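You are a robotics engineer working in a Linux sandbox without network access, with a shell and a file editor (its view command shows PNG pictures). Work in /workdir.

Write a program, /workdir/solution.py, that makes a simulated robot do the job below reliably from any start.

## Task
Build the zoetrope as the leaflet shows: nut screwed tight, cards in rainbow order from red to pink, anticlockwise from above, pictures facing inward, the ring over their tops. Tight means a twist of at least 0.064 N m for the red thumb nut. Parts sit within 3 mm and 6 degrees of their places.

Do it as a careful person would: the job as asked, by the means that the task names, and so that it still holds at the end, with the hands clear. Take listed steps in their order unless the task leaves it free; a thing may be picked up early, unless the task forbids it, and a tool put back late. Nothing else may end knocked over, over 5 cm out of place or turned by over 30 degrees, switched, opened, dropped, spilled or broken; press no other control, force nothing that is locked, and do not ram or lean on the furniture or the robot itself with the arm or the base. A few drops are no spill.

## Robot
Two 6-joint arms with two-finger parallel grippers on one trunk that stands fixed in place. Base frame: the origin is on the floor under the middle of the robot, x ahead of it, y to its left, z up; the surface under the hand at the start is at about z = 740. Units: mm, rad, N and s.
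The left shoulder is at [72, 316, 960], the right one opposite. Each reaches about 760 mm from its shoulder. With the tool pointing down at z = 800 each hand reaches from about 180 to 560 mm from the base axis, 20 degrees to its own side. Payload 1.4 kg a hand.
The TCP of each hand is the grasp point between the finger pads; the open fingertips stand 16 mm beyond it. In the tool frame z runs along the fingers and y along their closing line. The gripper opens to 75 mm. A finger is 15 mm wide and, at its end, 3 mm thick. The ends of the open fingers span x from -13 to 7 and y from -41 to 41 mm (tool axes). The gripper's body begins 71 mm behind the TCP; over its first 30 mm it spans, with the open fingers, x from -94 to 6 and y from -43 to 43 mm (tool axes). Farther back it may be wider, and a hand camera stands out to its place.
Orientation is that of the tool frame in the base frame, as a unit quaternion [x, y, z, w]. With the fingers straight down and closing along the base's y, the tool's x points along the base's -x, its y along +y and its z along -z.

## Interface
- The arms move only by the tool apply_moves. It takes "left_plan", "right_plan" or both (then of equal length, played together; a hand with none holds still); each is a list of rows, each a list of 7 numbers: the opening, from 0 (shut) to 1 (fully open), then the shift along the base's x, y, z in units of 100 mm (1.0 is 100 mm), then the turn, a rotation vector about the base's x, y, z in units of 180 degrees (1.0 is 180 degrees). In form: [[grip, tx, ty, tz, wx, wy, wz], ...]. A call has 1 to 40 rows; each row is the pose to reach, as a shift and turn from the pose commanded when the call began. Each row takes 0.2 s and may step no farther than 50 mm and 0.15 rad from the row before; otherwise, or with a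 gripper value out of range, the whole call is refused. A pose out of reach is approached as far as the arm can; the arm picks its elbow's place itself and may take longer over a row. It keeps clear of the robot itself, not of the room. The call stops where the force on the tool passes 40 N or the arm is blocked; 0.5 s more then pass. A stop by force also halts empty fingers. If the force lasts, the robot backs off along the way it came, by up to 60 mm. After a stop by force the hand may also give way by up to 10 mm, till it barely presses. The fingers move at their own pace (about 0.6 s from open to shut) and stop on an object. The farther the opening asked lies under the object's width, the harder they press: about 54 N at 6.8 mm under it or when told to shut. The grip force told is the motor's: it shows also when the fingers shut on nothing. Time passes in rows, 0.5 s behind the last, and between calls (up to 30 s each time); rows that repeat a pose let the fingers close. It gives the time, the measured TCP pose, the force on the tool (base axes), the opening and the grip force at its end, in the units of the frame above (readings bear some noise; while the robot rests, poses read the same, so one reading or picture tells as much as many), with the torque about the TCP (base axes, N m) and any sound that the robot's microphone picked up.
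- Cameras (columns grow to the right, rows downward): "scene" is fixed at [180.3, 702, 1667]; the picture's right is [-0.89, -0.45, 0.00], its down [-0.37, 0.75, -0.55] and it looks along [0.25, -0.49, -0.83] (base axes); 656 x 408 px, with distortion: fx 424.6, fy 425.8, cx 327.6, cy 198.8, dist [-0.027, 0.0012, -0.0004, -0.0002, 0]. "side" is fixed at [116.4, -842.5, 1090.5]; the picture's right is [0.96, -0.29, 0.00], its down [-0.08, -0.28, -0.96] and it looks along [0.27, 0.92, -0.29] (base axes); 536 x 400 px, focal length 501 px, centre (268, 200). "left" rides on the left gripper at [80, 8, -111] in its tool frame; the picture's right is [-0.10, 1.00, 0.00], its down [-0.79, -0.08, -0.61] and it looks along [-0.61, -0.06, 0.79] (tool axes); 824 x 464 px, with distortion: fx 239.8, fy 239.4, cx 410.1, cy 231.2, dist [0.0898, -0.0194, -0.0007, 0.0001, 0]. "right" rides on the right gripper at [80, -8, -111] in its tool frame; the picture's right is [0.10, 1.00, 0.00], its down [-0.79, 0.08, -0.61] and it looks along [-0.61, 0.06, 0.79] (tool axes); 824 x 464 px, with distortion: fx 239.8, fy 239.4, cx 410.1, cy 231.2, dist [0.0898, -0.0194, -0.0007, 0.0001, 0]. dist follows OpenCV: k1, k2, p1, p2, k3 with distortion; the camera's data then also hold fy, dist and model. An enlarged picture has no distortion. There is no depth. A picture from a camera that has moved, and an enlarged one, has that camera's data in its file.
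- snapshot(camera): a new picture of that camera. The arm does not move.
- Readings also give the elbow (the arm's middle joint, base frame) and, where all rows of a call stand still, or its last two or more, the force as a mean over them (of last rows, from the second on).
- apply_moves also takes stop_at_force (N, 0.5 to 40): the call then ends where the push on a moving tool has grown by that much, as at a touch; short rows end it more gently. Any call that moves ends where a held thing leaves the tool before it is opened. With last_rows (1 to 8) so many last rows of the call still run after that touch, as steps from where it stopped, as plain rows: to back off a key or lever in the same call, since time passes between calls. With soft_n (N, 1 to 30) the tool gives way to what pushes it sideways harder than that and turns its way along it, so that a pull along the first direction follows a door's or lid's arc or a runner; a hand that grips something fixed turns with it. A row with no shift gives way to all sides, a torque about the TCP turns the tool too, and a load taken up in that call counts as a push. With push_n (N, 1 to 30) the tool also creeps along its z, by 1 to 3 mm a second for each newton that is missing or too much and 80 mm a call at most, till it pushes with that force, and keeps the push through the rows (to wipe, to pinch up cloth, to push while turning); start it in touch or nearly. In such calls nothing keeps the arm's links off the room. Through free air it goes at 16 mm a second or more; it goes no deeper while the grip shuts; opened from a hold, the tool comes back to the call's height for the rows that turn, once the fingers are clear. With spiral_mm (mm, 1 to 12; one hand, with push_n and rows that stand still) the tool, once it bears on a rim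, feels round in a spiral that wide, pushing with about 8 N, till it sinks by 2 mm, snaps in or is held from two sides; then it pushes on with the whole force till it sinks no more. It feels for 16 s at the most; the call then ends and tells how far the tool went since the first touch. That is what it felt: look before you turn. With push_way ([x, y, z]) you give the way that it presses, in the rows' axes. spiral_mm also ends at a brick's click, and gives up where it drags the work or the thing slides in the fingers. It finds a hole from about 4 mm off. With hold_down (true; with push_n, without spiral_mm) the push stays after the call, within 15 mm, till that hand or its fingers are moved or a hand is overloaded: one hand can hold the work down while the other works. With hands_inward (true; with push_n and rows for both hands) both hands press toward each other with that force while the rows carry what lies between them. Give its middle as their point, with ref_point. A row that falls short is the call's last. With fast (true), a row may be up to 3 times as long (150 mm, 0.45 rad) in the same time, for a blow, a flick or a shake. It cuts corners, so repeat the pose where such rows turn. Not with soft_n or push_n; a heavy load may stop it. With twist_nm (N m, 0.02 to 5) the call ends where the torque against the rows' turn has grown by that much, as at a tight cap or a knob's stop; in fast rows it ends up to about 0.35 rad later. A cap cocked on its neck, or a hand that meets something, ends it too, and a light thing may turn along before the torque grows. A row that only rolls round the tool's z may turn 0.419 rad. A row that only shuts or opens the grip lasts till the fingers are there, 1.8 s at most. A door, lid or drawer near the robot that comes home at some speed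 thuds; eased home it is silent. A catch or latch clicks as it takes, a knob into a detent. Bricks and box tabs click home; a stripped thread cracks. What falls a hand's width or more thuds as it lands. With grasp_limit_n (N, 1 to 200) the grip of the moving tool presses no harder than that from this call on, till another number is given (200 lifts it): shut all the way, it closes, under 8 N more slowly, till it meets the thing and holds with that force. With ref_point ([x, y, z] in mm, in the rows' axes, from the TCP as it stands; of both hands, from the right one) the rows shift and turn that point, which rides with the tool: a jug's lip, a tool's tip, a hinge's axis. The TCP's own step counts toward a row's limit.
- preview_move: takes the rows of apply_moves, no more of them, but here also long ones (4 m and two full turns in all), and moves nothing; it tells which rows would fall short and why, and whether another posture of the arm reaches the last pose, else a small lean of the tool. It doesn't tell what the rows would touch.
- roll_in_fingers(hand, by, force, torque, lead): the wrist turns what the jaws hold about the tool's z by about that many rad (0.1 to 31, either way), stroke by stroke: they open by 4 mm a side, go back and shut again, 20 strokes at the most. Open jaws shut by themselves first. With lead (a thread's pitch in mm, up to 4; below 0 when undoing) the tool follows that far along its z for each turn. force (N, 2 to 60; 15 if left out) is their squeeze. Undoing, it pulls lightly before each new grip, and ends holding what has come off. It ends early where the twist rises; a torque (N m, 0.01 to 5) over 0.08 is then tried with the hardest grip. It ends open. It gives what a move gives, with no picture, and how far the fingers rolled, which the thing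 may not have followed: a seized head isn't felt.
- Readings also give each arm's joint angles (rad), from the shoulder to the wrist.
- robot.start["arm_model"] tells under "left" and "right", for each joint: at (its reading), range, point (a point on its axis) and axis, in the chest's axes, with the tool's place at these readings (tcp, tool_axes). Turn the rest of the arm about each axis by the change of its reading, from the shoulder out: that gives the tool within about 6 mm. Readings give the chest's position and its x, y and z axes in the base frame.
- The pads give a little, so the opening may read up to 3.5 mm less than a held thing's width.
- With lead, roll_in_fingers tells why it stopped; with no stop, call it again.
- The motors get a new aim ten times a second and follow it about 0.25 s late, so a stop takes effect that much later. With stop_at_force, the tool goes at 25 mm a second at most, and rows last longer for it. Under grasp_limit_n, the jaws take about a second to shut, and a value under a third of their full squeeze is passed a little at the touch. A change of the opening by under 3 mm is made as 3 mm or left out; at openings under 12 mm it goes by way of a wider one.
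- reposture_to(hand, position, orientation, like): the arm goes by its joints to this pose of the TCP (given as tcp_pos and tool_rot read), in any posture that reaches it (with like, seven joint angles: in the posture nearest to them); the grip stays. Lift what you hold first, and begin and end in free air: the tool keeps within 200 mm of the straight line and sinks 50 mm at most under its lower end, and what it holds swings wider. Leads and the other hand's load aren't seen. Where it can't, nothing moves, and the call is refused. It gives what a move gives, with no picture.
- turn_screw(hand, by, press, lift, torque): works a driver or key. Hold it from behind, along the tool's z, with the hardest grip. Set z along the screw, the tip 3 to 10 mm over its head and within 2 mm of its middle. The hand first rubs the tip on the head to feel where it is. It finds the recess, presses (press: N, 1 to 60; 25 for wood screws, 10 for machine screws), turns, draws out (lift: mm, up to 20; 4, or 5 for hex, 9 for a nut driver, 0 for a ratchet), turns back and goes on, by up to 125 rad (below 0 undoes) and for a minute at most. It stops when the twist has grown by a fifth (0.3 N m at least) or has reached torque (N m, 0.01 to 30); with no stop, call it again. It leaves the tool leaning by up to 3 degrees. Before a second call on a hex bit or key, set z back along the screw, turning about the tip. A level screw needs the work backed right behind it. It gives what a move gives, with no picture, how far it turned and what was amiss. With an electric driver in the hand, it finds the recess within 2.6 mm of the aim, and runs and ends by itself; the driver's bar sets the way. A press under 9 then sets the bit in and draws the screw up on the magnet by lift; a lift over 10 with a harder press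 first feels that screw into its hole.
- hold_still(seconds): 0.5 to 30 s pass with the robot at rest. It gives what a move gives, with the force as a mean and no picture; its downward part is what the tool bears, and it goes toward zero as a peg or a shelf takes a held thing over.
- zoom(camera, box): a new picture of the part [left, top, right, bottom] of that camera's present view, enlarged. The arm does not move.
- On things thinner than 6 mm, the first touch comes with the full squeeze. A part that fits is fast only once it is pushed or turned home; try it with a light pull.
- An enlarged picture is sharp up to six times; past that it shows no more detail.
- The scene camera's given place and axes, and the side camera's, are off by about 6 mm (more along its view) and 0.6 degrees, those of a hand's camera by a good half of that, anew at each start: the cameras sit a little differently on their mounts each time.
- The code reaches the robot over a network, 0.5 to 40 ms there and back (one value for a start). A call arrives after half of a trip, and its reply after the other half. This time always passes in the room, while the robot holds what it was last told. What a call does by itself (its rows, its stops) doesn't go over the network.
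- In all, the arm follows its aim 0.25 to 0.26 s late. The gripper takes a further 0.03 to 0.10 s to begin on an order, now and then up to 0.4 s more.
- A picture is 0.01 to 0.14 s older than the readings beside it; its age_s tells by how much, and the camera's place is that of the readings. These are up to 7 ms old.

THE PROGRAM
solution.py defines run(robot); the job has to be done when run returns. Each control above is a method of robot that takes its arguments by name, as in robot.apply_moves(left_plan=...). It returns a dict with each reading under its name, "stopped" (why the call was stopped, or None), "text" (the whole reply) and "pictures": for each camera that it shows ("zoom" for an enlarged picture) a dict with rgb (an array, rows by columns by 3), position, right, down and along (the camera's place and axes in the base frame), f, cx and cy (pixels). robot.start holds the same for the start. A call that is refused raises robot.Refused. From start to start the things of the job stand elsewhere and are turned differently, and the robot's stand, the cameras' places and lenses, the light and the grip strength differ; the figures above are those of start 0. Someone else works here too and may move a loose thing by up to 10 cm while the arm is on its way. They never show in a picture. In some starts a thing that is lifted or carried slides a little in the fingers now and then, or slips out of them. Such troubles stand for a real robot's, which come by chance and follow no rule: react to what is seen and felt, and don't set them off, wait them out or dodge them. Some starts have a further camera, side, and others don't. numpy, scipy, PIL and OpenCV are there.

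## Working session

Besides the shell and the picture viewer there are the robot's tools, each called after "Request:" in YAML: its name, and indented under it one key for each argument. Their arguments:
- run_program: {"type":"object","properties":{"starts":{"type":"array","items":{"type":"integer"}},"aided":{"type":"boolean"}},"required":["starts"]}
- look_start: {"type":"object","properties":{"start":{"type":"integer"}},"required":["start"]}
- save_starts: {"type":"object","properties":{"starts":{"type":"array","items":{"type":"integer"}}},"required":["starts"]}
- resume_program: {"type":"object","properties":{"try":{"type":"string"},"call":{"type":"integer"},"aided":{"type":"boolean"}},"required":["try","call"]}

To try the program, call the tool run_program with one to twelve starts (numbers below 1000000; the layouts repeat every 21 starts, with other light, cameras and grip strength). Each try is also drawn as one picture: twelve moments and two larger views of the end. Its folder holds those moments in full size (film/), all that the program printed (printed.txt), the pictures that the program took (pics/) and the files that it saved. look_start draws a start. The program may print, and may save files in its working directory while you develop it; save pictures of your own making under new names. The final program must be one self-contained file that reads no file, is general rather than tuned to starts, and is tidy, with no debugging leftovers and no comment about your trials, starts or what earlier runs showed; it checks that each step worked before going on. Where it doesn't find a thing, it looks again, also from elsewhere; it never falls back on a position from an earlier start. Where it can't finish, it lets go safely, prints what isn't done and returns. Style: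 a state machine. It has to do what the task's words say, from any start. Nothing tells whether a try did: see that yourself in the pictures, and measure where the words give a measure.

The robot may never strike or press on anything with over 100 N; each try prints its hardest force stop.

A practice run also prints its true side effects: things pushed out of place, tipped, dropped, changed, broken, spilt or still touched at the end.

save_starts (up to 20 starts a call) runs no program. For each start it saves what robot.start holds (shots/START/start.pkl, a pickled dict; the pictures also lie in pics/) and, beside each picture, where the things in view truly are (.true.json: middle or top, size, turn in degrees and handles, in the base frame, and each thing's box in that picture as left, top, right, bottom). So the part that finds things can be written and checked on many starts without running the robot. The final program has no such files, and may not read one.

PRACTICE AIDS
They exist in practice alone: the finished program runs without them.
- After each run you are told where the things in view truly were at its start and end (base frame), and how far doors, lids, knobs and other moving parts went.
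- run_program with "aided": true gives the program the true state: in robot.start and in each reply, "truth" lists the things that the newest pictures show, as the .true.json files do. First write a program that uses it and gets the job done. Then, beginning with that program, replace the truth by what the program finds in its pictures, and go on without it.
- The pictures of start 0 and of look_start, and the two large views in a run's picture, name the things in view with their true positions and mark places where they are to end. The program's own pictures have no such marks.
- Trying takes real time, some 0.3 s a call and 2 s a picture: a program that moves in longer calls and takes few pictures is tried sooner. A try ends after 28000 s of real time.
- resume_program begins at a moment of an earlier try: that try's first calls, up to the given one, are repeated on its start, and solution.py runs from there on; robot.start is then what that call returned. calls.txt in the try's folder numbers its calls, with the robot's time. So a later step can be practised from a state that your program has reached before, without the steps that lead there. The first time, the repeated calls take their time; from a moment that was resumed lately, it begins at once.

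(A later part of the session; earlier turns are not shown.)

```bash
cd /workdir && cp -r src src_v11 && for d in runs/053_*; do echo $d; grep -E "ring_miss ->|enter_slot -> False|TROUBLE" $d/trace.txt | cut -c1-100; done; python3 dev/audit.py 053 2>&1 | cut -c1-230 | head -24
```

```text
runs/053_start47
  [727] ring_miss -> [-2.13 -1.19 -3.69] lag [-0.54 -1.01  3.28]
  [731] ring_miss -> [ 0.58  1.24 -3.58] lag [-0.27 -0.41  2.93]
  [735] ring_miss -> [-0.11  0.25 -3.45] lag [-0.3  -0.56  2.85]
  [739] ring_miss -> [-0.14 -0.12 -1.88] lag [-0.08 -1.76 -1.25]
runs/053_start52
  [640] ring_miss -> [-0.7  -1.13 -4.16] lag [-0.1   0.23  3.  ]
  [644] ring_miss -> [ 0.21 -0.2  -3.49] lag [0.18 0.79 3.3 ]
  [648] ring_miss -> [ 0.14 -0.45 -2.14] lag [ 1.24  0.4  -0.86]
runs/053_start55
  [392] enter_slot -> False lag [-1.12 -1.78  3.61]
  [632] ring_miss -> [-1.52 -0.92 -3.47] lag [-0.44 -1.18  2.8 ]
  [636] ring_miss -> [ 0.29  0.56 -3.61] lag [-0.59  0.01  2.19]
  [640] ring_miss -> [ 1.13  0.08 -1.99] lag [-0.43  1.98  0.08]
runs/053_start60
  [395] enter_slot -> False lag [ 0.49 -0.51  4.05]
  [760] ring_miss -> [ 0.6 -0.  -1. ] lag [-2.03 -1.06  2.74]
  [764] ring_miss -> [ 1.28 -0.36 -0.89] lag [-1.05 -0.31 -0.17]
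runs/053_start71
  [673] ring_miss -> [-1.26 -2.28 -3.27] lag [-0.52  1.22  3.  ]
  [677] ring_miss -> [ 0.6   0.23 -3.41] lag [0.21 1.52 3.15]
  [681] ring_miss -> [-1.57  4.34 -2.79] lag [0.67 1.17 0.19]
  [725] ring_miss -> [-3.29  1.04 -4.21] lag [1.67 1.88 2.6 ]
  [729] ring_miss -> [-0.63 -1.13 -3.87] lag [1.58 1.26 2.74]
  [733] ring_miss -> [-0.02  0.41 -3.99] lag [1.35 1.52 2.76]
  [737] ring_miss -> [ 0.1   0.57 -2.18] lag [ 2.18  0.55 -0.67]
runs/053_start72
  [675] ring_miss -> [-1.22 -1.32 -2.27] lag [-0.59 -1.39  2.42]
  [679] ring_miss -> [-0.44  0.61 -2.87] lag [-0.55 -0.18  2.77]
  [683] ring_miss -> [-2.53  4.14 -2.57] lag [ 0.41 -0.18 -0.23]
  [727] ring_miss -> [-2.92  1.25 -3.69] lag [-0.58  0.75  2.8 ]
  [731] ring_miss -> [ 0.7  -0.22 -3.41] lag [0.18 0.4  3.11]
  [735] ring_miss -> [ 0.77 -0.08 -2.21] lag [-0.05  0.57 -2.19]
calibrate_fingers finger 12 0.76(53_60:30) 0.82(53_52:24) 0.83(53_55:5) 0.86(53_72:26) 0.88(53_47:24) 0.88(53_72:5) 0.92(53_47:4) 0.93(53_52:4) 0.94(53_60:4) | step z -4.74 5.01
height_on_spindle collar 12 0.88(53_72:119) 1.00(53_47:96) 1.00(53_47:206) 1.00(53_52:104) 1.00(53_52:204) 1.00(53_55:113) 1.00(53_55:186) 1.00(53_60:113) 1.00(53_60:238) | step z -0.98 0.84
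height_on_spindle nut 66 0.77(53_55:254) 0.78(53_72:281) 0.78(53_72:288) 0.80(53_52:280) 0.81(53_52:301) 0.81(53_55:247) 0.81(53_60:308) 0.83(53_52:252) 0.83(53_52:273) | step z -1.29 0.35
height_on_spindle turntable 6 0.98(53_52:157) 0.98(53_60:195) 0.98(53_71:133) 1.00(53_47:145) 1.00(53_55:162) 1.00(53_72:165) | step z 0.13 2.25
look collar 24 0.00(53_72:58) 0.96(53_47:164) 0.96(53_52:65) 0.96(53_52:161) 0.96(53_52:181) 1.00(53_47:62) 1.00(53_47:150) 1.00(53_47:167) 1.00(53_52:163) | step z -1.8 2.84
look nut 67 0.58(53_52:625) 0.64(53_55:621) 0.64(53_55:639) 0.64(53_71:695) 0.64(53_72:652) 0.66(53_55:603) 0.66(53_55:616) 0.66(53_72:647) 0.67(53_47:738) | step z -1.12 1.71
look rack 65 0.76(53_52:343) 0.79(53_71:418) 0.83(53_71:605) 0.84(53_71:415) 0.85(53_71:327) 0.86(53_71:602) 0.87(53_71:316) 0.88(53_72:333) 0.88(53_72:415) | step z -0.78 1.62
look ring 8 0.94(53_72:639) 0.95(53_72:687) 0.96(53_55:594) 0.98(53_71:685) 0.99(53_52:615) 0.99(53_60:729) 1.00(53_47:703) 1.00(53_71:649) | step z -1.73 0.41
look stand 45 0.88(53_60:74) 0.89(53_71:81) 0.89(53_72:110) 0.90(53_71:76) 0.91(53_72:100) 0.91(53_72:118) 0.92(53_47:77) 0.92(53_55:99) 0.92(53_60:89) | step z -1.89 3.76
look turntable 483 0.64(53_72:618) 0.67(53_72:625) 0.68(53_60:273) 0.69(53_72:246) 0.70(53_72:622) 0.75(53_71:229) 0.76(53_71:370) 0.76(53_71:377) 0.78(53_72:628) | step z -1.19 6.26
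look_at_load card 219 0.58(53_52:462) 0.65(53_52:600) 0.70(53_72:436) 0.72(53_71:549) 0.75(53_55:543) 0.75(53_71:552) 0.75(53_72:442) 0.75(53_72:445) 0.76(53_60:633) | step z -8.4 1.68
look_at_load collar 64 0.89(53_52:72) 1.00(53_47:69) 1.00(53_47:71) 1.00(53_47:76) 1.00(53_47:81) 1.00(53_47:86) 1.00(53_47:156) 1.00(53_47:160) 1.00(53_47:175) | step z -1.16 1.21
look_at_load nut 56 0.81(53_60:251) 0.83(53_72:243) 0.84(53_60:256) 0.87(53_52:242) 0.87(53_71:208) 0.87(53_71:220) 0.88(53_47:289) 0.88(53_52:234) 0.89(53_47:250) | step z -1.06 4.29
look_at_load ring 38 0.79(53_72:651) 0.81(53_72:665) 0.83(53_72:646) 0.86(53_72:656) 0.86(53_72:660) 0.89(53_71:657) 0.89(53_71:662) 0.90(53_52:624) 0.92(53_52:629) | step z -0.31 1.11
look_at_load stand 12 0.92(53_60:70) 0.92(53_72:76) 0.95(53_71:56) 0.95(53_72:72) 0.96(53_47:53) 0.98(53_71:52) 0.99(53_47:49) 0.99(53_52:56) 0.99(53_55:72) | step z -3.3 -0.05
look_at_load turntable 39 0.78(53_60:147) 0.80(53_47:136) 0.82(53_47:112) 0.82(53_47:116) 0.82(53_47:121) 0.82(53_47:126) 0.82(53_47:131) 0.82(53_55:130) 0.82(53_55:150) | step z -1.15 0.18
peek stand 25 0.68(53_72:137) 0.77(53_52:144) 0.78(53_52:149) 0.79(53_72:142) 0.80(53_72:147) 0.81(53_71:110) 0.81(53_72:152) 0.85(53_47:122) 0.86(53_47:132) | step z -0.2 -0.02
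ring_miss nut 25 0.70(53_52:644) 0.70(53_72:675) 0.73(53_47:735) 0.73(53_52:640) 0.73(53_72:679) 0.73(53_72:727) 0.75(53_47:727) 0.77(53_52:648) 0.78(53_71:677) | step z -0.0 -0.0
ring_miss ring 25 0.83(53_55:640) 0.83(53_72:683) 0.84(53_72:675) 0.85(53_72:679) 0.88(53_52:640) 0.90(53_71:673) 0.91(53_47:739) 0.91(53_52:644) 0.91(53_71:677) | step z -3.37 0.78
standing_card card 116 0.59(53_55:501) 0.67(53_60:501) 0.71(53_72:349) 0.73(53_55:410) 0.73(53_60:497) 0.76(53_71:317) 0.78(53_47:597) 0.80(53_47:528) 0.80(53_55:560) | step z -1.79 1.16
thread_holds turntable 8 0.90(53_47:249) 0.93(53_47:277) 0.93(53_71:227) 0.95(53_52:243) 0.95(53_60:271) 0.95(53_72:244) 0.97(53_47:306) 0.98(53_55:210) | step z -7.07 3.19
let_down []
aim []
53_47:727 [-2.13 -1.19 -3.69] 3.28 
```

```bash
cd /workdir && cat dev/final.py; cat dev/build.py
```

```text
"""final.py -> solution.py from the sources alone"""
import glob,os
os.chdir('/workdir')
s='\n\n\n'.join(open(f).read().strip('\n') for f in sorted(glob.glob('src/*.py')))+'\n'
compile(s,'solution.py','exec'); open('solution.py','w').write(s); print(s.count('\n'),'lines')
"""build.py script.py [checkpoint file] -> solution.py"""
import sys,glob,base64,zlib,os,re
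os.chdir('/workdir')
s='\n\n'.join(open(f).read() for f in sorted(glob.glob('src/*.py')))+open('dev/rec.py').read()
if len(sys.argv)>2 and sys.argv[2]!='-':
    n=int(re.findall(r'ck_(\d+)',sys.argv[2])[0])
    s+='CHECKPOINT=(%d,_zl.decompress(_b64.b64decode(%r)))\n'%(n,base64.b64encode(zlib.compress(open(sys.argv[2],'rb').read())))
s+=(open('dev/main.py').read() if '/y' in sys.argv[1] else '')+open(sys.argv[1]).read()
if len(sys.argv)>3: s+='STOP_AT=%r\n'%sys.argv[3]
compile(s,'solution.py','exec'); open('solution.py','w').write(s); print(len(s.split('\n')),'lines')
```

```bash
cd /workdir && ls && wc -l src/* && cat dev/final.py
```

```text
dev
pics
runs
shots
solution.py
src
src_v1
src_v10
src_v11
src_v2
src_v3
src_v4
src_v5
src_v6
src_v7
src_v8
src_v9
start0
tmp
   131 src/00_head.py
   353 src/10_arm.py
   274 src/20_picture.py
   151 src/25_shapes.py
   215 src/30_chart.py
   138 src/40_calibration.py
   281 src/50_bench.py
   325 src/55_hands.py
   257 src/58_workshop.py
   622 src/60_job.py
  2747 total
"""final.py -> solution.py from the sources alone"""
import glob,os
os.chdir('/workdir')
s='\n\n\n'.join(open(f).read().strip('\n') for f in sorted(glob.glob('src/*.py')))+'\n'
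compile(s,'solution.py','exec'); open('solution.py','w').write(s); print(s.count('\n'),'lines')
```

```bash
cd /workdir && cat src/00_head.py src/10_arm.py src/20_picture.py
```

```text
"""Builds the zoetrope of the leaflet with two soft arms and their hand cameras.

The program surveys the table, calibrates both arms on what it sees, and then runs a
state machine through the leaflet's steps. Every pick and every fit is aimed by a
close look and checked afterwards. Units are mm, rad and N, in the base frame.
"""
import collections
import contextlib
import functools
import itertools
import math

import cv2
import numpy as np
from scipy.optimize import linear_sum_assignment
from scipy.spatial import ConvexHull

DEG = math.pi / 180
TABLE = 740.0
UP = np.array([0.0, 0.0, 1.0])


class Trouble(Exception):
    """A step did not work out."""


# A fit or a plan that has nothing to go on ends in a ValueError.
MISHAPS = (Trouble, ValueError)


# ---------------------------------------------------------------- rigid motions

def turn(vector):
    """Rotation matrix of a rotation vector."""
    return cv2.Rodrigues(np.array(vector, float))[0]


def turn_vector(matrix):
    """Rotation vector of a rotation matrix."""
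    axis = np.array([matrix[2, 1] - matrix[1, 2], matrix[0, 2] - matrix[2, 0],
                     matrix[1, 0] - matrix[0, 1]]) / 2
    sine, cosine = np.linalg.norm(axis), (np.trace(matrix) - 1) / 2
    if sine < 1e-4 and cosine < 0:
        return cv2.Rodrigues(np.array(matrix))[0].ravel()
    return axis * (math.atan2(sine, cosine) / sine) if sine > 1e-12 else axis


def frame(position=(0, 0, 0), rotation=None):
    """4 x 4 pose from a position and a rotation matrix."""
    pose = np.eye(4)
    pose[:3, 3] = position
    if rotation is not None:
        pose[:3, :3] = rotation
    return pose


def upright(x, y, z=TABLE, yaw=0.0):
    return frame((x, y, z), turn((0, 0, yaw)))


def inverse(pose):
    return np.linalg.inv(pose)


def carry(pose, points):
    """Points given in a frame, as seen from outside it."""
    return np.asarray(points, float) @ pose[:3, :3].T + pose[:3, 3]


def shifted(pose, shift):
    return frame(shift) @ pose


def raised(pose, height):
    return shifted(pose, height * UP)


def tipped(point, angle):
    """A turn about the line along x through a point."""
    return frame(point, turn((angle, 0, 0))) @ frame(-np.asarray(point))


def nudge(step):
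    """Pose of a small motion given as shift and rotation vector."""
    return frame(step[:3], turn(step[3:6]))


def into_frame(pose):
    """Matrix that turns a small motion of a frame into one of a frame at `pose` within it."""
    rotation, skew = pose[:3, :3].T, np.cross(np.eye(3), pose[:3, 3])
    return np.block([[rotation, -rotation @ skew], [np.zeros((3, 3)), rotation]])


def difference(start, end):
    """Shift and rotation vector from one pose to another, in the outer axes."""
    return np.r_[end[:3, 3] - start[:3, 3], turn_vector(end[:3, :3] @ start[:3, :3].T)]


def blend(start, end, share):
    step = difference(start, end) * share
    return frame(start[:3, 3] + step[:3], turn(step[3:]) @ start[:3, :3])


def heading(vector):
    return math.atan2(vector[1], vector[0])


def wrap(angle, period=2 * math.pi):
    return (angle + period / 2) % period - period / 2


def apart(a, b):
    """Level distance between two points."""
    return math.hypot(a[0] - b[0], a[1] - b[1])


def lean(pose):
    """Angle between a frame's z and the vertical."""
    return math.acos(min(1.0, pose[2, 2]))


def level(pose, z=None):
    """The upright pose nearest to another."""
    return upright(*pose[:2, 3], pose[2, 3] if z is None else z, heading(pose[:3, 0]))


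def tool_axes(facing, tilt=0.0, roll=0.0):
    """Fingers down with the camera looking along `facing`, tips tilted that way, then rolled."""
    return turn((0, 0, facing)) @ turn((0, -tilt, 0)) @ turn((0, 0, roll)) @ np.diag([-1.0, 1, -1])


# ---------------------------------------------------------------- the hand's shape

TIP = 16.0
PAD_X = -1.0
FULL_OPENING = 75.0


class Hull:
    """A convex solid that tells how far points are outside it."""

    def __init__(self, corners):
        self.corners = np.array(corners, float)
        self.planes = np.unique(ConvexHull(self.corners).equations.round(4), axis=0)

    def distance(self, points):
        return (points @ self.planes[:, :-1].T + self.planes[:, -1]).max(-1)

    def hides(self, eye, points, margin):
        """Which points are behind the solid, grown by a margin, for an eye outside it."""
        start, end = (p @ self.planes[:, :-1].T + self.planes[:, -1] - margin for p in (eye, points))
        crossing = start / (start - end + 1e-9)
        enters = np.where(start > 0, np.where(end < 0, crossing, 1), 0).max(-1)
        return enters < np.where((start <= 0) & (end > 0), crossing, 1).min(-1)


def box_corners(*spans):
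    return np.array(list(itertools.product(*spans)), float)


FINGERTIPS = box_corners((-7.1, 5.5), (0,), (TIP,))


def finger_corners(opening):
    """Corner sets of the tips and roots of both fingers, in the tool frame."""
    sections = [(TIP, -7.1, 2.9), (-11.2, -30.0, 7.8), (-58.0, -70.0, 28.0)]
    levels = [box_corners((back, 5.5), (opening / 2, opening / 2 + thick), (z,))
              for z, back, thick in sections]
    return [np.vstack(levels[i:i + 2]) * (1, side, 1) for side in (-1, 1) for i in (0, 1)]


def body_corners(opening):
    wide = max(45.0, opening / 2 + 30)
    return box_corners((-94, 7), (-wide, wide), (-101, -57))


@functools.lru_cache(maxsize=None)
def hand_solids(opening):
    """The hand as convex solids: fingers, body, wrist, camera and its bar."""
    rest = [box_corners((-90, 0), (-45, 45), (-260, -100)),
            box_corners((62, 108), (-24, 24), (-140, -96)),
            box_corners((0, 70), (-14, 14), (-130, -108))]
    return [Hull(c) for c in finger_corners(opening) + [body_corners(opening)] + rest]


# ---------------------------------------------------------------- one arm

JOINTS = [0, 1, 3, 4, 5, 6]
STRAIGHT_ELBOW, LEAST_ELBOW = 14 * DEG, 28 * DEG
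# Spread of the calibration terms: joint zeros, mount shift and turn, sag, camera turn, tool shift.
FAULT_SPREAD = np.r_[[2 * DEG] * 6, [8.0] * 3, [1 * DEG] * 3, [0.5 * DEG] * 3,
                     [0.35 * DEG] * 3, [1.0] * 3]
USUAL_SAG = np.array([0.2, 0.6, 0.5]) * DEG
JOINT_STIFFNESS = np.array([400, 400, 400, 10, 10, 10]) * 1000.0


def quaternion_matrix(quaternion):
    x, y, z, w = np.array(quaternion, float) / np.linalg.norm(quaternion)
    skew = np.array([[0, -z, y], [z, 0, -x], [-y, x, 0]])
    return np.eye(3) + 2 * w * skew + 2 * skew @ skew


def nearest_rotation(matrix):
    u, _, vt = np.linalg.svd(np.array(matrix, float))
    return u @ vt


class Arm:
    """Kinematics, calibration, motion and camera of one arm.

    `chain` gives poses as the robot reads them, `tool` where the fingers truly are.
    """

    def __init__(self, robot, name):
        self.robot, self.name = robot, name
        model, chest = robot.start["arm_model"][name], np.array(robot.start["chest position"])
        self.zero = np.array(model["at"])[JOINTS]
        self.limits = np.array(model["range"])[JOINTS] + (0.03, -0.03)
        self.pivots = np.array(model["point"])[JOINTS] + chest
        self.axes = np.array(model["axis"])[JOINTS]
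        self.axes /= np.linalg.norm(self.axes, axis=1)[:, None]
        self.home = frame(model["tcp"] + chest, nearest_rotation(model["tool_axes"]).T)
        self.base = self.pivots[0]
        self.side = math.copysign(1, self.base[1])
        self.faults, self.inward = np.zeros(len(FAULT_SPREAD)), 0.0
        self.read(robot.start)
        self.aim, self.grip, self.unsure = self.joints.copy(), self.opening, False
        self.lens = Picture(robot.start["pictures"][name])
        self.mount = inverse(self.chain(self.joints)[0]) @ self.lens.read_pose
        self.camera_shift = np.zeros(3)
        self.load, self.hold, self.firm, self.way_out, self.parked = None, None, True, None, False
        self.table_tone = np.array([0.1, 0.24, 4.9])

    # -- kinematics

    def chain(self, joints):
        """Tool pose, joint axes and joint points of the ideal arm."""
        pose, axes, pivots = np.eye(4), [], []
        for axis, pivot, angle in zip(self.axes, self.pivots, joints - self.zero):
            axes.append(pose[:3, :3] @ axis)
            pivots.append(carry(pose, pivot))
            rotation = turn(axis * angle)
            pose = pose @ frame(pivot - rotation @ pivot, rotation)
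        return pose @ self.home, np.array(axes), np.array(pivots)

    def tool(self, joints, faults=None):
        """True tool pose at these joint readings."""
        faults = self.faults if faults is None else faults
        pivots = self.chain(joints)[2]
        outward = pivots[1, :2] - self.base[:2]
        levers = (pivots[5, :2] - pivots[1:4, :2]) @ outward / np.linalg.norm(outward)
        bent = joints + faults[:6] + np.r_[0, (USUAL_SAG + faults[12:15]) * levers / 400, 0, 0]
        mounting = frame(self.base) @ nudge(faults[6:12]) @ frame(-self.base)
        return mounting @ self.chain(bent)[0] @ frame(faults[18:21])

    def camera_in_tool(self, faults=None):
        faults = self.faults if faults is None else faults
        return frame(TIP * UP, turn(faults[15:18])) @ shifted(self.mount, self.camera_shift - TIP * UP)

    def note_pitch(self):
        """Notes how much farther inward the tool of the stretched arm points than it reads."""
        joints = np.array([0, 55, 40, 80, 90, 0]) * DEG
        ideal, axes, _ = self.chain(joints)
        self.inward = max(0.0, difference(ideal, self.tool(joints))[3:] @ axes[3])

    def clamp(self, joints):
        """Readings short of the joints' stops, which elbow and wrist meet the sooner the more the tool points inward."""
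        joints = np.clip(joints, *self.limits.T)
        joints[2] = max(joints[2], LEAST_ELBOW + self.inward)
        joints[3] = min(joints[3], self.limits[3, 1] - self.inward * (1 + 0.35 / (joints[2] - STRAIGHT_ELBOW)))
        return joints

    def solve(self, pose, seed=None, as_read=False):
        """Joint readings that bring the tool to a pose, or None where it is out of reach."""
        joints = self.first_guess(pose) if seed is None else seed.copy()
        weights = np.array([1, 1, 1, 200, 200, 200.0])
        last = np.inf
        for count in range(30):
            ideal, axes, pivots = self.chain(joints)
            error = difference(ideal if as_read else self.tool(joints), pose) * weights
            size = np.linalg.norm(error)
            if size < 0.02:
                return joints
            if count > 5 and size > 0.9 * last:
                break
            last = size
            jacobian = np.vstack([np.cross(axes, ideal[:3, 3] - pivots).T, axes.T]) * weights[:, None]
            step = np.linalg.solve(jacobian.T @ jacobian + 9 * np.eye(6), jacobian.T @ error)
            joints = joints + step * min(1, 0.5 / np.abs(step).max())
            joints = joints if as_read else self.clamp(joints)
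        return joints if as_read else None

    def first_guess(self, pose):
        wrist = carry(pose, (-44, 0, -200))
        joints = np.array([heading(wrist - self.base) * self.axes[0, 2], 0.6, 1.3, 1.0, math.pi / 2, 0])
        ideal, axes, _ = self.chain(joints)
        rest = ideal[:3, :3].T @ pose[:3, :3]
        roll = math.atan2(rest[1, 0] - rest[0, 1], rest[0, 0] + rest[1, 1])
        joints[5] = np.clip(roll * np.sign(axes[5] @ ideal[:3, 2]), -2, 2)
        return joints

    def bearing(self, point):
        return heading(np.asarray(point)[:2] - self.base[:2])

    def distance(self, point):
        return apart(point, self.base)

    def polar(self, bearing, radius, z, tilt=0.0, roll=0.0, swivel=0.0):
        """A tool pose given round the arm's base; `swivel` turns the tilted tool about the vertical."""
        position = (self.base[0] + radius * math.cos(bearing), self.base[1] + radius * math.sin(bearing), z)
        return frame(position, tool_axes(bearing + swivel, tilt, roll))

    # -- readings

    def read(self, reply):
        name = self.name
        pose = frame(reply[name + "_tcp_pos"], quaternion_matrix(reply[name + "_tool_rot"]))
        self.joints = self.solve(pose, np.array(reply[name + "_joint angles"])[JOINTS], as_read=True)
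        self.opening = reply[name + "_opening"]

    @property
    def pose(self):
        return self.tool(self.joints)

    @property
    def aimed(self):
        return self.tool(self.aim)

    # -- motion

    def play(self, path, grip=None, **options):
        """Runs through joint readings, one a row. Tells whether a twist that was asked for stopped it."""
        self.grip = self.grip if grip is None else grip
        for first in range(0, len(path), 40):
            part, origin = path[first:first + 40], self.chain(self.aim)[0]
            steps = [difference(origin, self.chain(joints)[0]) for joints in part]
            rows = [[min(1.0, self.grip / FULL_OPENING), *(s[:3] / 100), *(s[3:] / math.pi)] for s in steps]
            try:
                reply = self.robot.apply_moves(**{self.name + "_plan": np.array(rows).tolist()}, **options)
            except self.robot.Refused as refusal:
                raise Trouble(f"a move of the {self.name} arm was refused: {refusal}") from None
            self.read(reply)
            self.aim = (self.joints if reply["stopped"] else part[-1]).copy()
            if reply["stopped"] and "twist_nm" in options and "torque" in reply["stopped"]:
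                return True
            if reply["stopped"]:
                self.unsure = True
                raise Trouble(f"the {self.name} arm was stopped: {reply['stopped']}")
        return False

    def paced(self, start, along, count):
        """At least `count` rows along a path from share 0 to 1, eased at both ends."""
        count = max(1, math.ceil(count))
        while True:
            times = np.arange(1, count + 1) / count
            path = [along(t - 0.3 * math.sin(2 * math.pi * t) / (2 * math.pi)) for t in times]
            poses = [self.chain(joints)[0] for joints in [start] + path]
            steps = np.array([difference(a, b) for a, b in zip(poses, poses[1:])])
            if np.linalg.norm(steps[:, :3], axis=1).max() < 48 and np.linalg.norm(steps[:, 3:], axis=1).max() < 0.145:
                return path
            if count > 200:
                raise Trouble(f"the {self.name} arm has no smooth way")
            count = math.ceil(count * 1.2)

    def following(self, poses, seed=None):
        """Joint readings for tool poses that lie close to each other."""
        path = [self.aim if seed is None else seed]
        for pose in poses:
            path.append(self.solve(pose, path[-1]))
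            if path[-1] is None:
                raise Trouble(f"the {self.name} arm cannot reach along its way")
        return path[1:]

    def line(self, goal, pace):
        """Rows of a straight move from the aimed pose; `pace` is in mm a row."""
        start, step = self.aimed, difference(self.aimed, goal)
        count = 1.3 * max(np.linalg.norm(step[:3]) / pace, np.linalg.norm(step[3:]) / min(0.12, pace / 100))
< truncated lines 378-465 >
...lf.placed(self.robot.snapshot(camera=self.name)["pictures"][self.name])

    def close_up(self, points):
        """An enlarged picture that holds these points."""
        seen = carry(inverse(self.pose @ self.camera_in_tool()), points)
        pixels = self.lens.pixels(seen)
        size = np.array([self.lens.width, self.lens.height], float)
        half = size / 2 * np.clip((np.ptp(pixels, axis=0) / size).max(), 1 / 6, 0.8)
        middle = np.clip((pixels.min(0) + pixels.max(0)) / 2, half, size - half)
        box = [int(v) for v in np.r_[middle - half, middle + half].round()]
        return self.placed(self.robot.zoom(camera=self.name, box=box)["pictures"]["zoom"])

    def placed(self, data):
        picture = Picture(data)
        picture.arm, picture.opening = self, self.opening
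        picture.joints = self.solve(picture.read_pose @ inverse(self.mount), self.joints, as_read=True)
        picture.locate()
        return picture


# ---------------------------------------------------------------- pictures and edges

# Ways in which the colour changes when an outline is crossed outward. Weights that sum
# to zero act on logarithms, so shadows and colour casts do not show in them.
LIGHTER = np.array([1, 1, 1]) / 3
WARMER = np.array([1.0, 0, -1])
LESS_RED = np.array([-1.0, 1, 0])
LESS_BLUE = np.array([0.0, 1, -1])
WIDEST_VIEW = 1.8
# The squared number of spreads beyond which a fit is not believed.
UNLIKELY = 22


class Picture:
    """A picture from a hand camera, with its lens and its pose."""

    def __init__(self, data):
        self.image = cv2.GaussianBlur(data["rgb"].astype(np.float32), (0, 0), 0.7)
        self.height, self.width = self.image.shape[:2]
        self.read_pose = frame(data["position"], nearest_rotation([data[k] for k in ("right", "down", "along")]).T)
        self.focal = np.array([data["f"], data.get("fy", data["f"])])
        self.centre = np.array([data["cx"], data["cy"]]) - 0.5
        self.distortion = data.get("dist", [0] * 5)

    def locate(self):
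        """Works out the true pose and what the hand hides, by the arm's present calibration."""
        in_tool = self.arm.camera_in_tool()
        self.tool = self.arm.tool(self.joints)
        self.pose = self.tool @ in_tool
        self.blind, self.screens = [], []
        for corners in finger_corners(self.opening) + [body_corners(self.opening)]:
            seen = carry(inverse(in_tool), corners)
            self.blind.append(Hull(seen[:, :2] / seen[:, 2:]))

    def screened_by(self, things, subject=None):
        """Leaves out from now on what these things hide. The subject's main body hides nothing."""
        self.screens = [(solid, inverse(thing.pose) @ self.pose) for thing in things
                        for solid in thing.kind.solids[thing.kind.bodies if thing is subject else 0:]]
        return self

    def pixels(self, seen):
        """Pixel positions of points in the camera's frame."""
        depth = np.maximum(seen[..., 2], 1.0)
        x, y = seen[..., 0] / depth, seen[..., 1] / depth
        k1, k2, p1, p2, k3 = self.distortion
        r2 = x * x + y * y
        capped = np.minimum(r2, WIDEST_VIEW ** 2)
        gain = 1 + capped * (k1 + capped * (k2 + capped * k3))
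        bent = [x * gain + 2 * p1 * x * y + p2 * (r2 + 2 * x * x), y * gain + p1 * (r2 + 2 * y * y) + 2 * p2 * x * y]
        return np.stack(bent, -1) * self.focal + self.centre

    def pixel_of(self, point):
        return self.pixels(carry(inverse(self.pose), point))

    def on_table(self, pixel, z=TABLE + 8):
        """The point at a height that shows at a pixel."""
        slopes = np.zeros(2)
        for _ in range(20):
            slopes += (pixel - self.pixels(np.r_[slopes, 1] * 100)) / self.focal * 0.8
        ray = self.pose[:3, :3] @ np.r_[slopes, 1]
        return self.pose[:3, 3] + ray * (z - self.pose[2, 3]) / min(ray[2], -0.05)

    def shows(self, seen, margin=0.015):
        """Which points in the camera's frame are in clear view. With no margin, all but those well behind a thing."""
        slopes = seen[..., :2] / np.maximum(seen[..., 2:], 1.0)
        pixels = self.pixels(seen)
        shown = (seen[..., 2] > 20) & (np.linalg.norm(slopes, axis=-1) < WIDEST_VIEW)
        shown &= ((pixels > 3) & (pixels < (self.width - 4, self.height - 4))).all(-1)
        for hull in self.blind if margin is not None else []:
            shown &= hull.distance(slopes) > margin
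        for solid, camera in self.screens:
            shown &= ~solid.hides(camera[:3, 3], carry(camera, seen), -0.8 if margin is None else 1.2)
        return shown

    def sample(self, pixels):
        grid = pixels.reshape(len(pixels), -1, 2).astype(np.float32)
        colours = cv2.remap(self.image, grid, None, cv2.INTER_LINEAR, borderMode=cv2.BORDER_REPLICATE)
        return colours.reshape(*pixels.shape[:-1], 3)

    def colours(self, points):
        """Logarithmic colours at points of the room, and which of them are in view."""
        seen = carry(inverse(self.pose), points)
        return np.log(self.sample(self.pixels(seen)) + 6), self.shows(seen)

    def edge_offsets(self, pixels, normals, change, reach):
        """Distance to the best edge along each normal, and that edge's strength."""
        places = np.arange(-reach - 1.5, reach + 1.51, 0.5)
        across = pixels[:, None] + places[None, :, None] * normals[:, None]
        along = (normals[:, ::-1] * (1, -1))[:, None]
        profile = sum(self.sample(across + k * along) for k in (-1, 0, 1)) / 3
        if abs(change.sum()) < 1e-6:
            signal = np.log(profile + 10) @ change
        else:
            signal = profile @ change
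            signal /= np.abs(signal).max(1, keepdims=True) + 10
        slope, places = (signal[:, 3:] - signal[:, :-3]) / 1.5, (places[3:] + places[:-3]) / 2
        before, peak, after = slope[:, :-2], slope[:, 1:-1], slope[:, 2:]
        strength = np.where((peak >= before) & (peak >= after), peak, 0)
        offsets = places[1:-1] + 0.25 * (before - after) / np.minimum(before - 2 * peak + after, -1e-9)
        best = np.arange(len(pixels)), np.argmax(strength * np.exp(-0.5 * (places[1:-1] / (1.2 * reach)) ** 2), 1)
        return offsets[best], strength[best]


class Outline:
    """Points on an edge of a thing, their tangents, a point on the inner side, and the colour change."""

    def __init__(self, points, tangents, inner, change):
        self.points, self.change = np.array(points, float), change
        self.tangents = np.broadcast_to(np.array(tangents, float), self.points.shape)
        self.inner = np.broadcast_to(np.array(inner, float), self.points.shape)

    def only(self, keep):
        return Outline(self.points[keep], self.tangents[keep], self.inner[keep], self.change)


def joined(outlines):
    parts = [np.vstack([getattr(o, key) for o in outlines]) for key in ("points", "tangents", "inner")]
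    return Outline(*parts, outlines[0].change)


def segment(start, end, count, inner, change, margin=0.1):
    start, end = np.array(start, float), np.array(end, float)
    shares = np.linspace(margin, 1 - margin, count)[:, None] if count > 1 else np.array([[0.5]])
    return Outline(start + shares * (end - start), (end - start) / np.linalg.norm(end - start), inner, change)


def ring_points(radius, z, count, phase=0.0):
    angles = phase + (np.arange(count) + 0.5) * 2 * math.pi / count
    return np.c_[radius * np.cos(angles), radius * np.sin(angles), np.broadcast_to(z, count)]


def circle(radius, z, count, change):
    points = ring_points(radius, z, count)
    return Outline(points, np.cross(UP, points) / radius, (0, 0, z), change)


def turned(profile, eye, count, change):
    """Contour of a turned shape. Its profile runs up the outside, as corners (radius, z)."""
    profile, parts = np.array(profile, float), []
    spokes = ring_points(1, 0, count, heading(eye))
    runs = np.diff(profile, axis=0)
    normals = [run[1] * spokes - run[0] * UP for run in runs / np.linalg.norm(runs, axis=1)[:, None]]
    for (radius, z), before, after in zip(profile[1:], normals, normals[1:]):
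        points = radius * spokes + z * UP
        on_contour = ((eye - points) * before).sum(1) * ((eye - points) * after).sum(1) < 0
        parts.append(Outline(points, np.cross(UP, spokes), points - before - after, change).only(on_contour))
    return joined(parts)


def box_contour(size, eye, counts, change, odd_face=None):
    """Contour of a box that stands on the origin, leaving out a face of another colour."""
    half = np.array(size) / 2
    middle, parts = half * UP, []
    faces = {(axis, side): side * half[axis] * np.eye(3)[axis] for axis in range(3) for side in (-1, 1)}
    shown = [(axis, side) for axis, side in faces
             if side * (eye - middle)[axis] > half[axis] and (axis, side) != odd_face]
    for face, other in itertools.product(shown, faces):
        if other not in shown and other[0] != face[0]:
            axis = 3 - face[0] - other[0]
            point, run = middle + faces[face] + faces[other], faces[axis, 1]
            parts.append(segment(point - run, point + run, counts[axis], middle + faces[face], change,
                                 0.05 if half[axis] > 5 else 0.35))
    return joined(parts)


class Sighting:
    """Points of one thing, and the lines in one picture on which they were seen."""

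    def __init__(self, picture, points, targets, normals, expected=0):
        self.picture, self.expected = picture, expected
        self.points, self.targets, self.normals = points, targets, normals

    @classmethod
    def of_edges(cls, picture, in_camera, outlines, reach, margin=0.015):
        found, expected = [(np.zeros((0, 3)), np.zeros((0, 2)), np.zeros((0, 2)))], 0
        for outline in outlines(inverse(in_camera)[:3, 3]):
            outline = outline.only(picture.shows(carry(in_camera, outline.points), margin))
            if not len(outline.points):
                continue
            expected += len(outline.points)
            pixels, ahead, inner = (picture.pixels(carry(in_camera, p)) for p in (
                outline.points, outline.points + 0.2 * outline.tangents, outline.inner))
            normals = (ahead - pixels)[:, ::-1] * (1, -1)
            normals /= np.linalg.norm(normals, axis=1)[:, None] + 1e-9
            normals *= np.sign(((pixels - inner) * normals).sum(1))[:, None]
            offsets, strength = picture.edge_offsets(pixels, normals, outline.change, reach)
            keep = strength > 0.018
            found.append((outline.points[keep], (pixels + offsets[:, None] * normals)[keep], normals[keep]))
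        return cls(picture, *(np.vstack(part) for part in zip(*found)), expected)

    @classmethod
    def of_middle(cls, picture, pixel):
        return cls(picture, np.array([8 * UP] * 2), np.array([pixel] * 2), np.eye(2))

    def misses(self, in_camera, shift=0.0):
        return ((self.picture.pixels(carry(in_camera, self.points) + shift) - self.targets) * self.normals).sum(1)

    def linearised(self, in_camera):
        """The misses, and how they change with a small motion of the thing in its own frame."""
        misses = self.misses(in_camera)
        slopes = np.stack([self.misses(in_camera, 0.05 * in_camera[:3, k]) - misses for k in range(3)], 1) / 0.05
        return misses, np.c_[slopes, np.cross(self.points, slopes)]

    def normal_equations(self, in_camera, tolerance):
        """Robust least squares for such a motion."""
        misses, jacobian = self.linearised(in_camera)
        weights = 1 / (1 + (misses / tolerance) ** 2) ** 2 / (1 + len(misses) / 30) / max(0.4, tolerance / 2) ** 2
        return jacobian.T @ (jacobian * weights[:, None]), jacobian.T @ (misses * weights)

    def pulled(self, in_camera, step, prior, tolerances):
        """The small motion of the thing that suits the lines best, starting from `step`."""
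        for tolerance in tolerances:
            matrix, vector = self.normal_equations(in_camera @ nudge(step), tolerance)
            step = step - np.linalg.solve(matrix + prior, vector + prior @ step)
        return step

    def hits(self, in_camera, within):
        return int((np.abs(self.misses(in_camera)) < within).sum())


def firmness(spread, pivot):
    """Weights against small motions of a thing whose pose is good to `spread` at a point of it."""
    scaled = into_frame(frame(pivot)) / np.array(spread, float)[:, None]
    return scaled.T @ scaled


class Fit:
    """Pose of a thing by its edges, from a guess that is good to `spread` along the thing's axes.

    The edges are sought within `reach` mm of the guess, then of places round it. `shown` is
    the number of their points that are in view, and `share` the part of these that was met.
    """

    def __init__(self, picture, guess, outlines, spread, reach, margin=0.015, camera=None, pivot=(0, 0, 0)):
        in_camera = inverse(picture.pose if camera is None else camera) @ guess
        middle = np.vstack([outline.points for outline in outlines(inverse(in_camera)[:3, 3])]).mean(0)
        scale = picture.focal[0] / np.linalg.norm(carry(in_camera, middle))
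        prior, self.share = firmness(spread, pivot), -1.0
        for start in [np.zeros(3), *ring_points(reach, 0, 8, math.pi / 8)]:
            step = np.r_[start @ in_camera[:3, :3], 0, 0, 0]
            for pixels in np.geomspace(max(3.0, reach * scale * (0.6 if start.any() else 1)), 2.5, 5):
                sighting = Sighting.of_edges(picture, in_camera @ nudge(step), outlines, pixels, margin)
                step = sighting.pulled(in_camera, step, prior, (pixels, pixels / 2, pixels / 3))
            share = sighting.hits(in_camera @ nudge(step), max(1.2, 0.3 * scale)) / max(8, sighting.expected)
            if not start.any() or (share > self.share + 0.08 and step @ prior @ step < UNLIKELY):
                self.pose, self.step, self.share, self.shown = guess @ nudge(step), step, share, sighting.expected
            if self.share > 0.85:
                break


def best_fit(fits):
    """Of fits from ever less likely guesses, the first good one, or else one that is clearly the best."""
    best = None
    for fit in fits:
        if best is None or fit.share > best.share + 0.15:
            best = fit
        if best.share > 0.75:
            break
    return best


def finger_outlines(opening):
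    """Contour of both fingers as their own camera sees them."""
    parts = []
    for side in (-1, 1):
        def at(x, thick, z):
            return x, side * (opening / 2 + thick), z
        runs = [(at(5.44, 0.6, TIP), at(5.44, 2.2, TIP), 3), (at(5.44, 2.78, TIP), at(5.37, 7.67, -11.2), 10),
                (at(5.37, 7.67, -11.2), at(5.45, 21.73, -45), 8), (at(4.5, 0, TIP), at(-6, 0, 15.9), 5),
                (at(-7.05, 0, 15.87), at(-30.3, 0.52, -12), 10)]
        parts += [segment(a, b, count, at(0, 2, -5), LIGHTER) for a, b, count in runs]
    return lambda eye: [joined(parts)]
```

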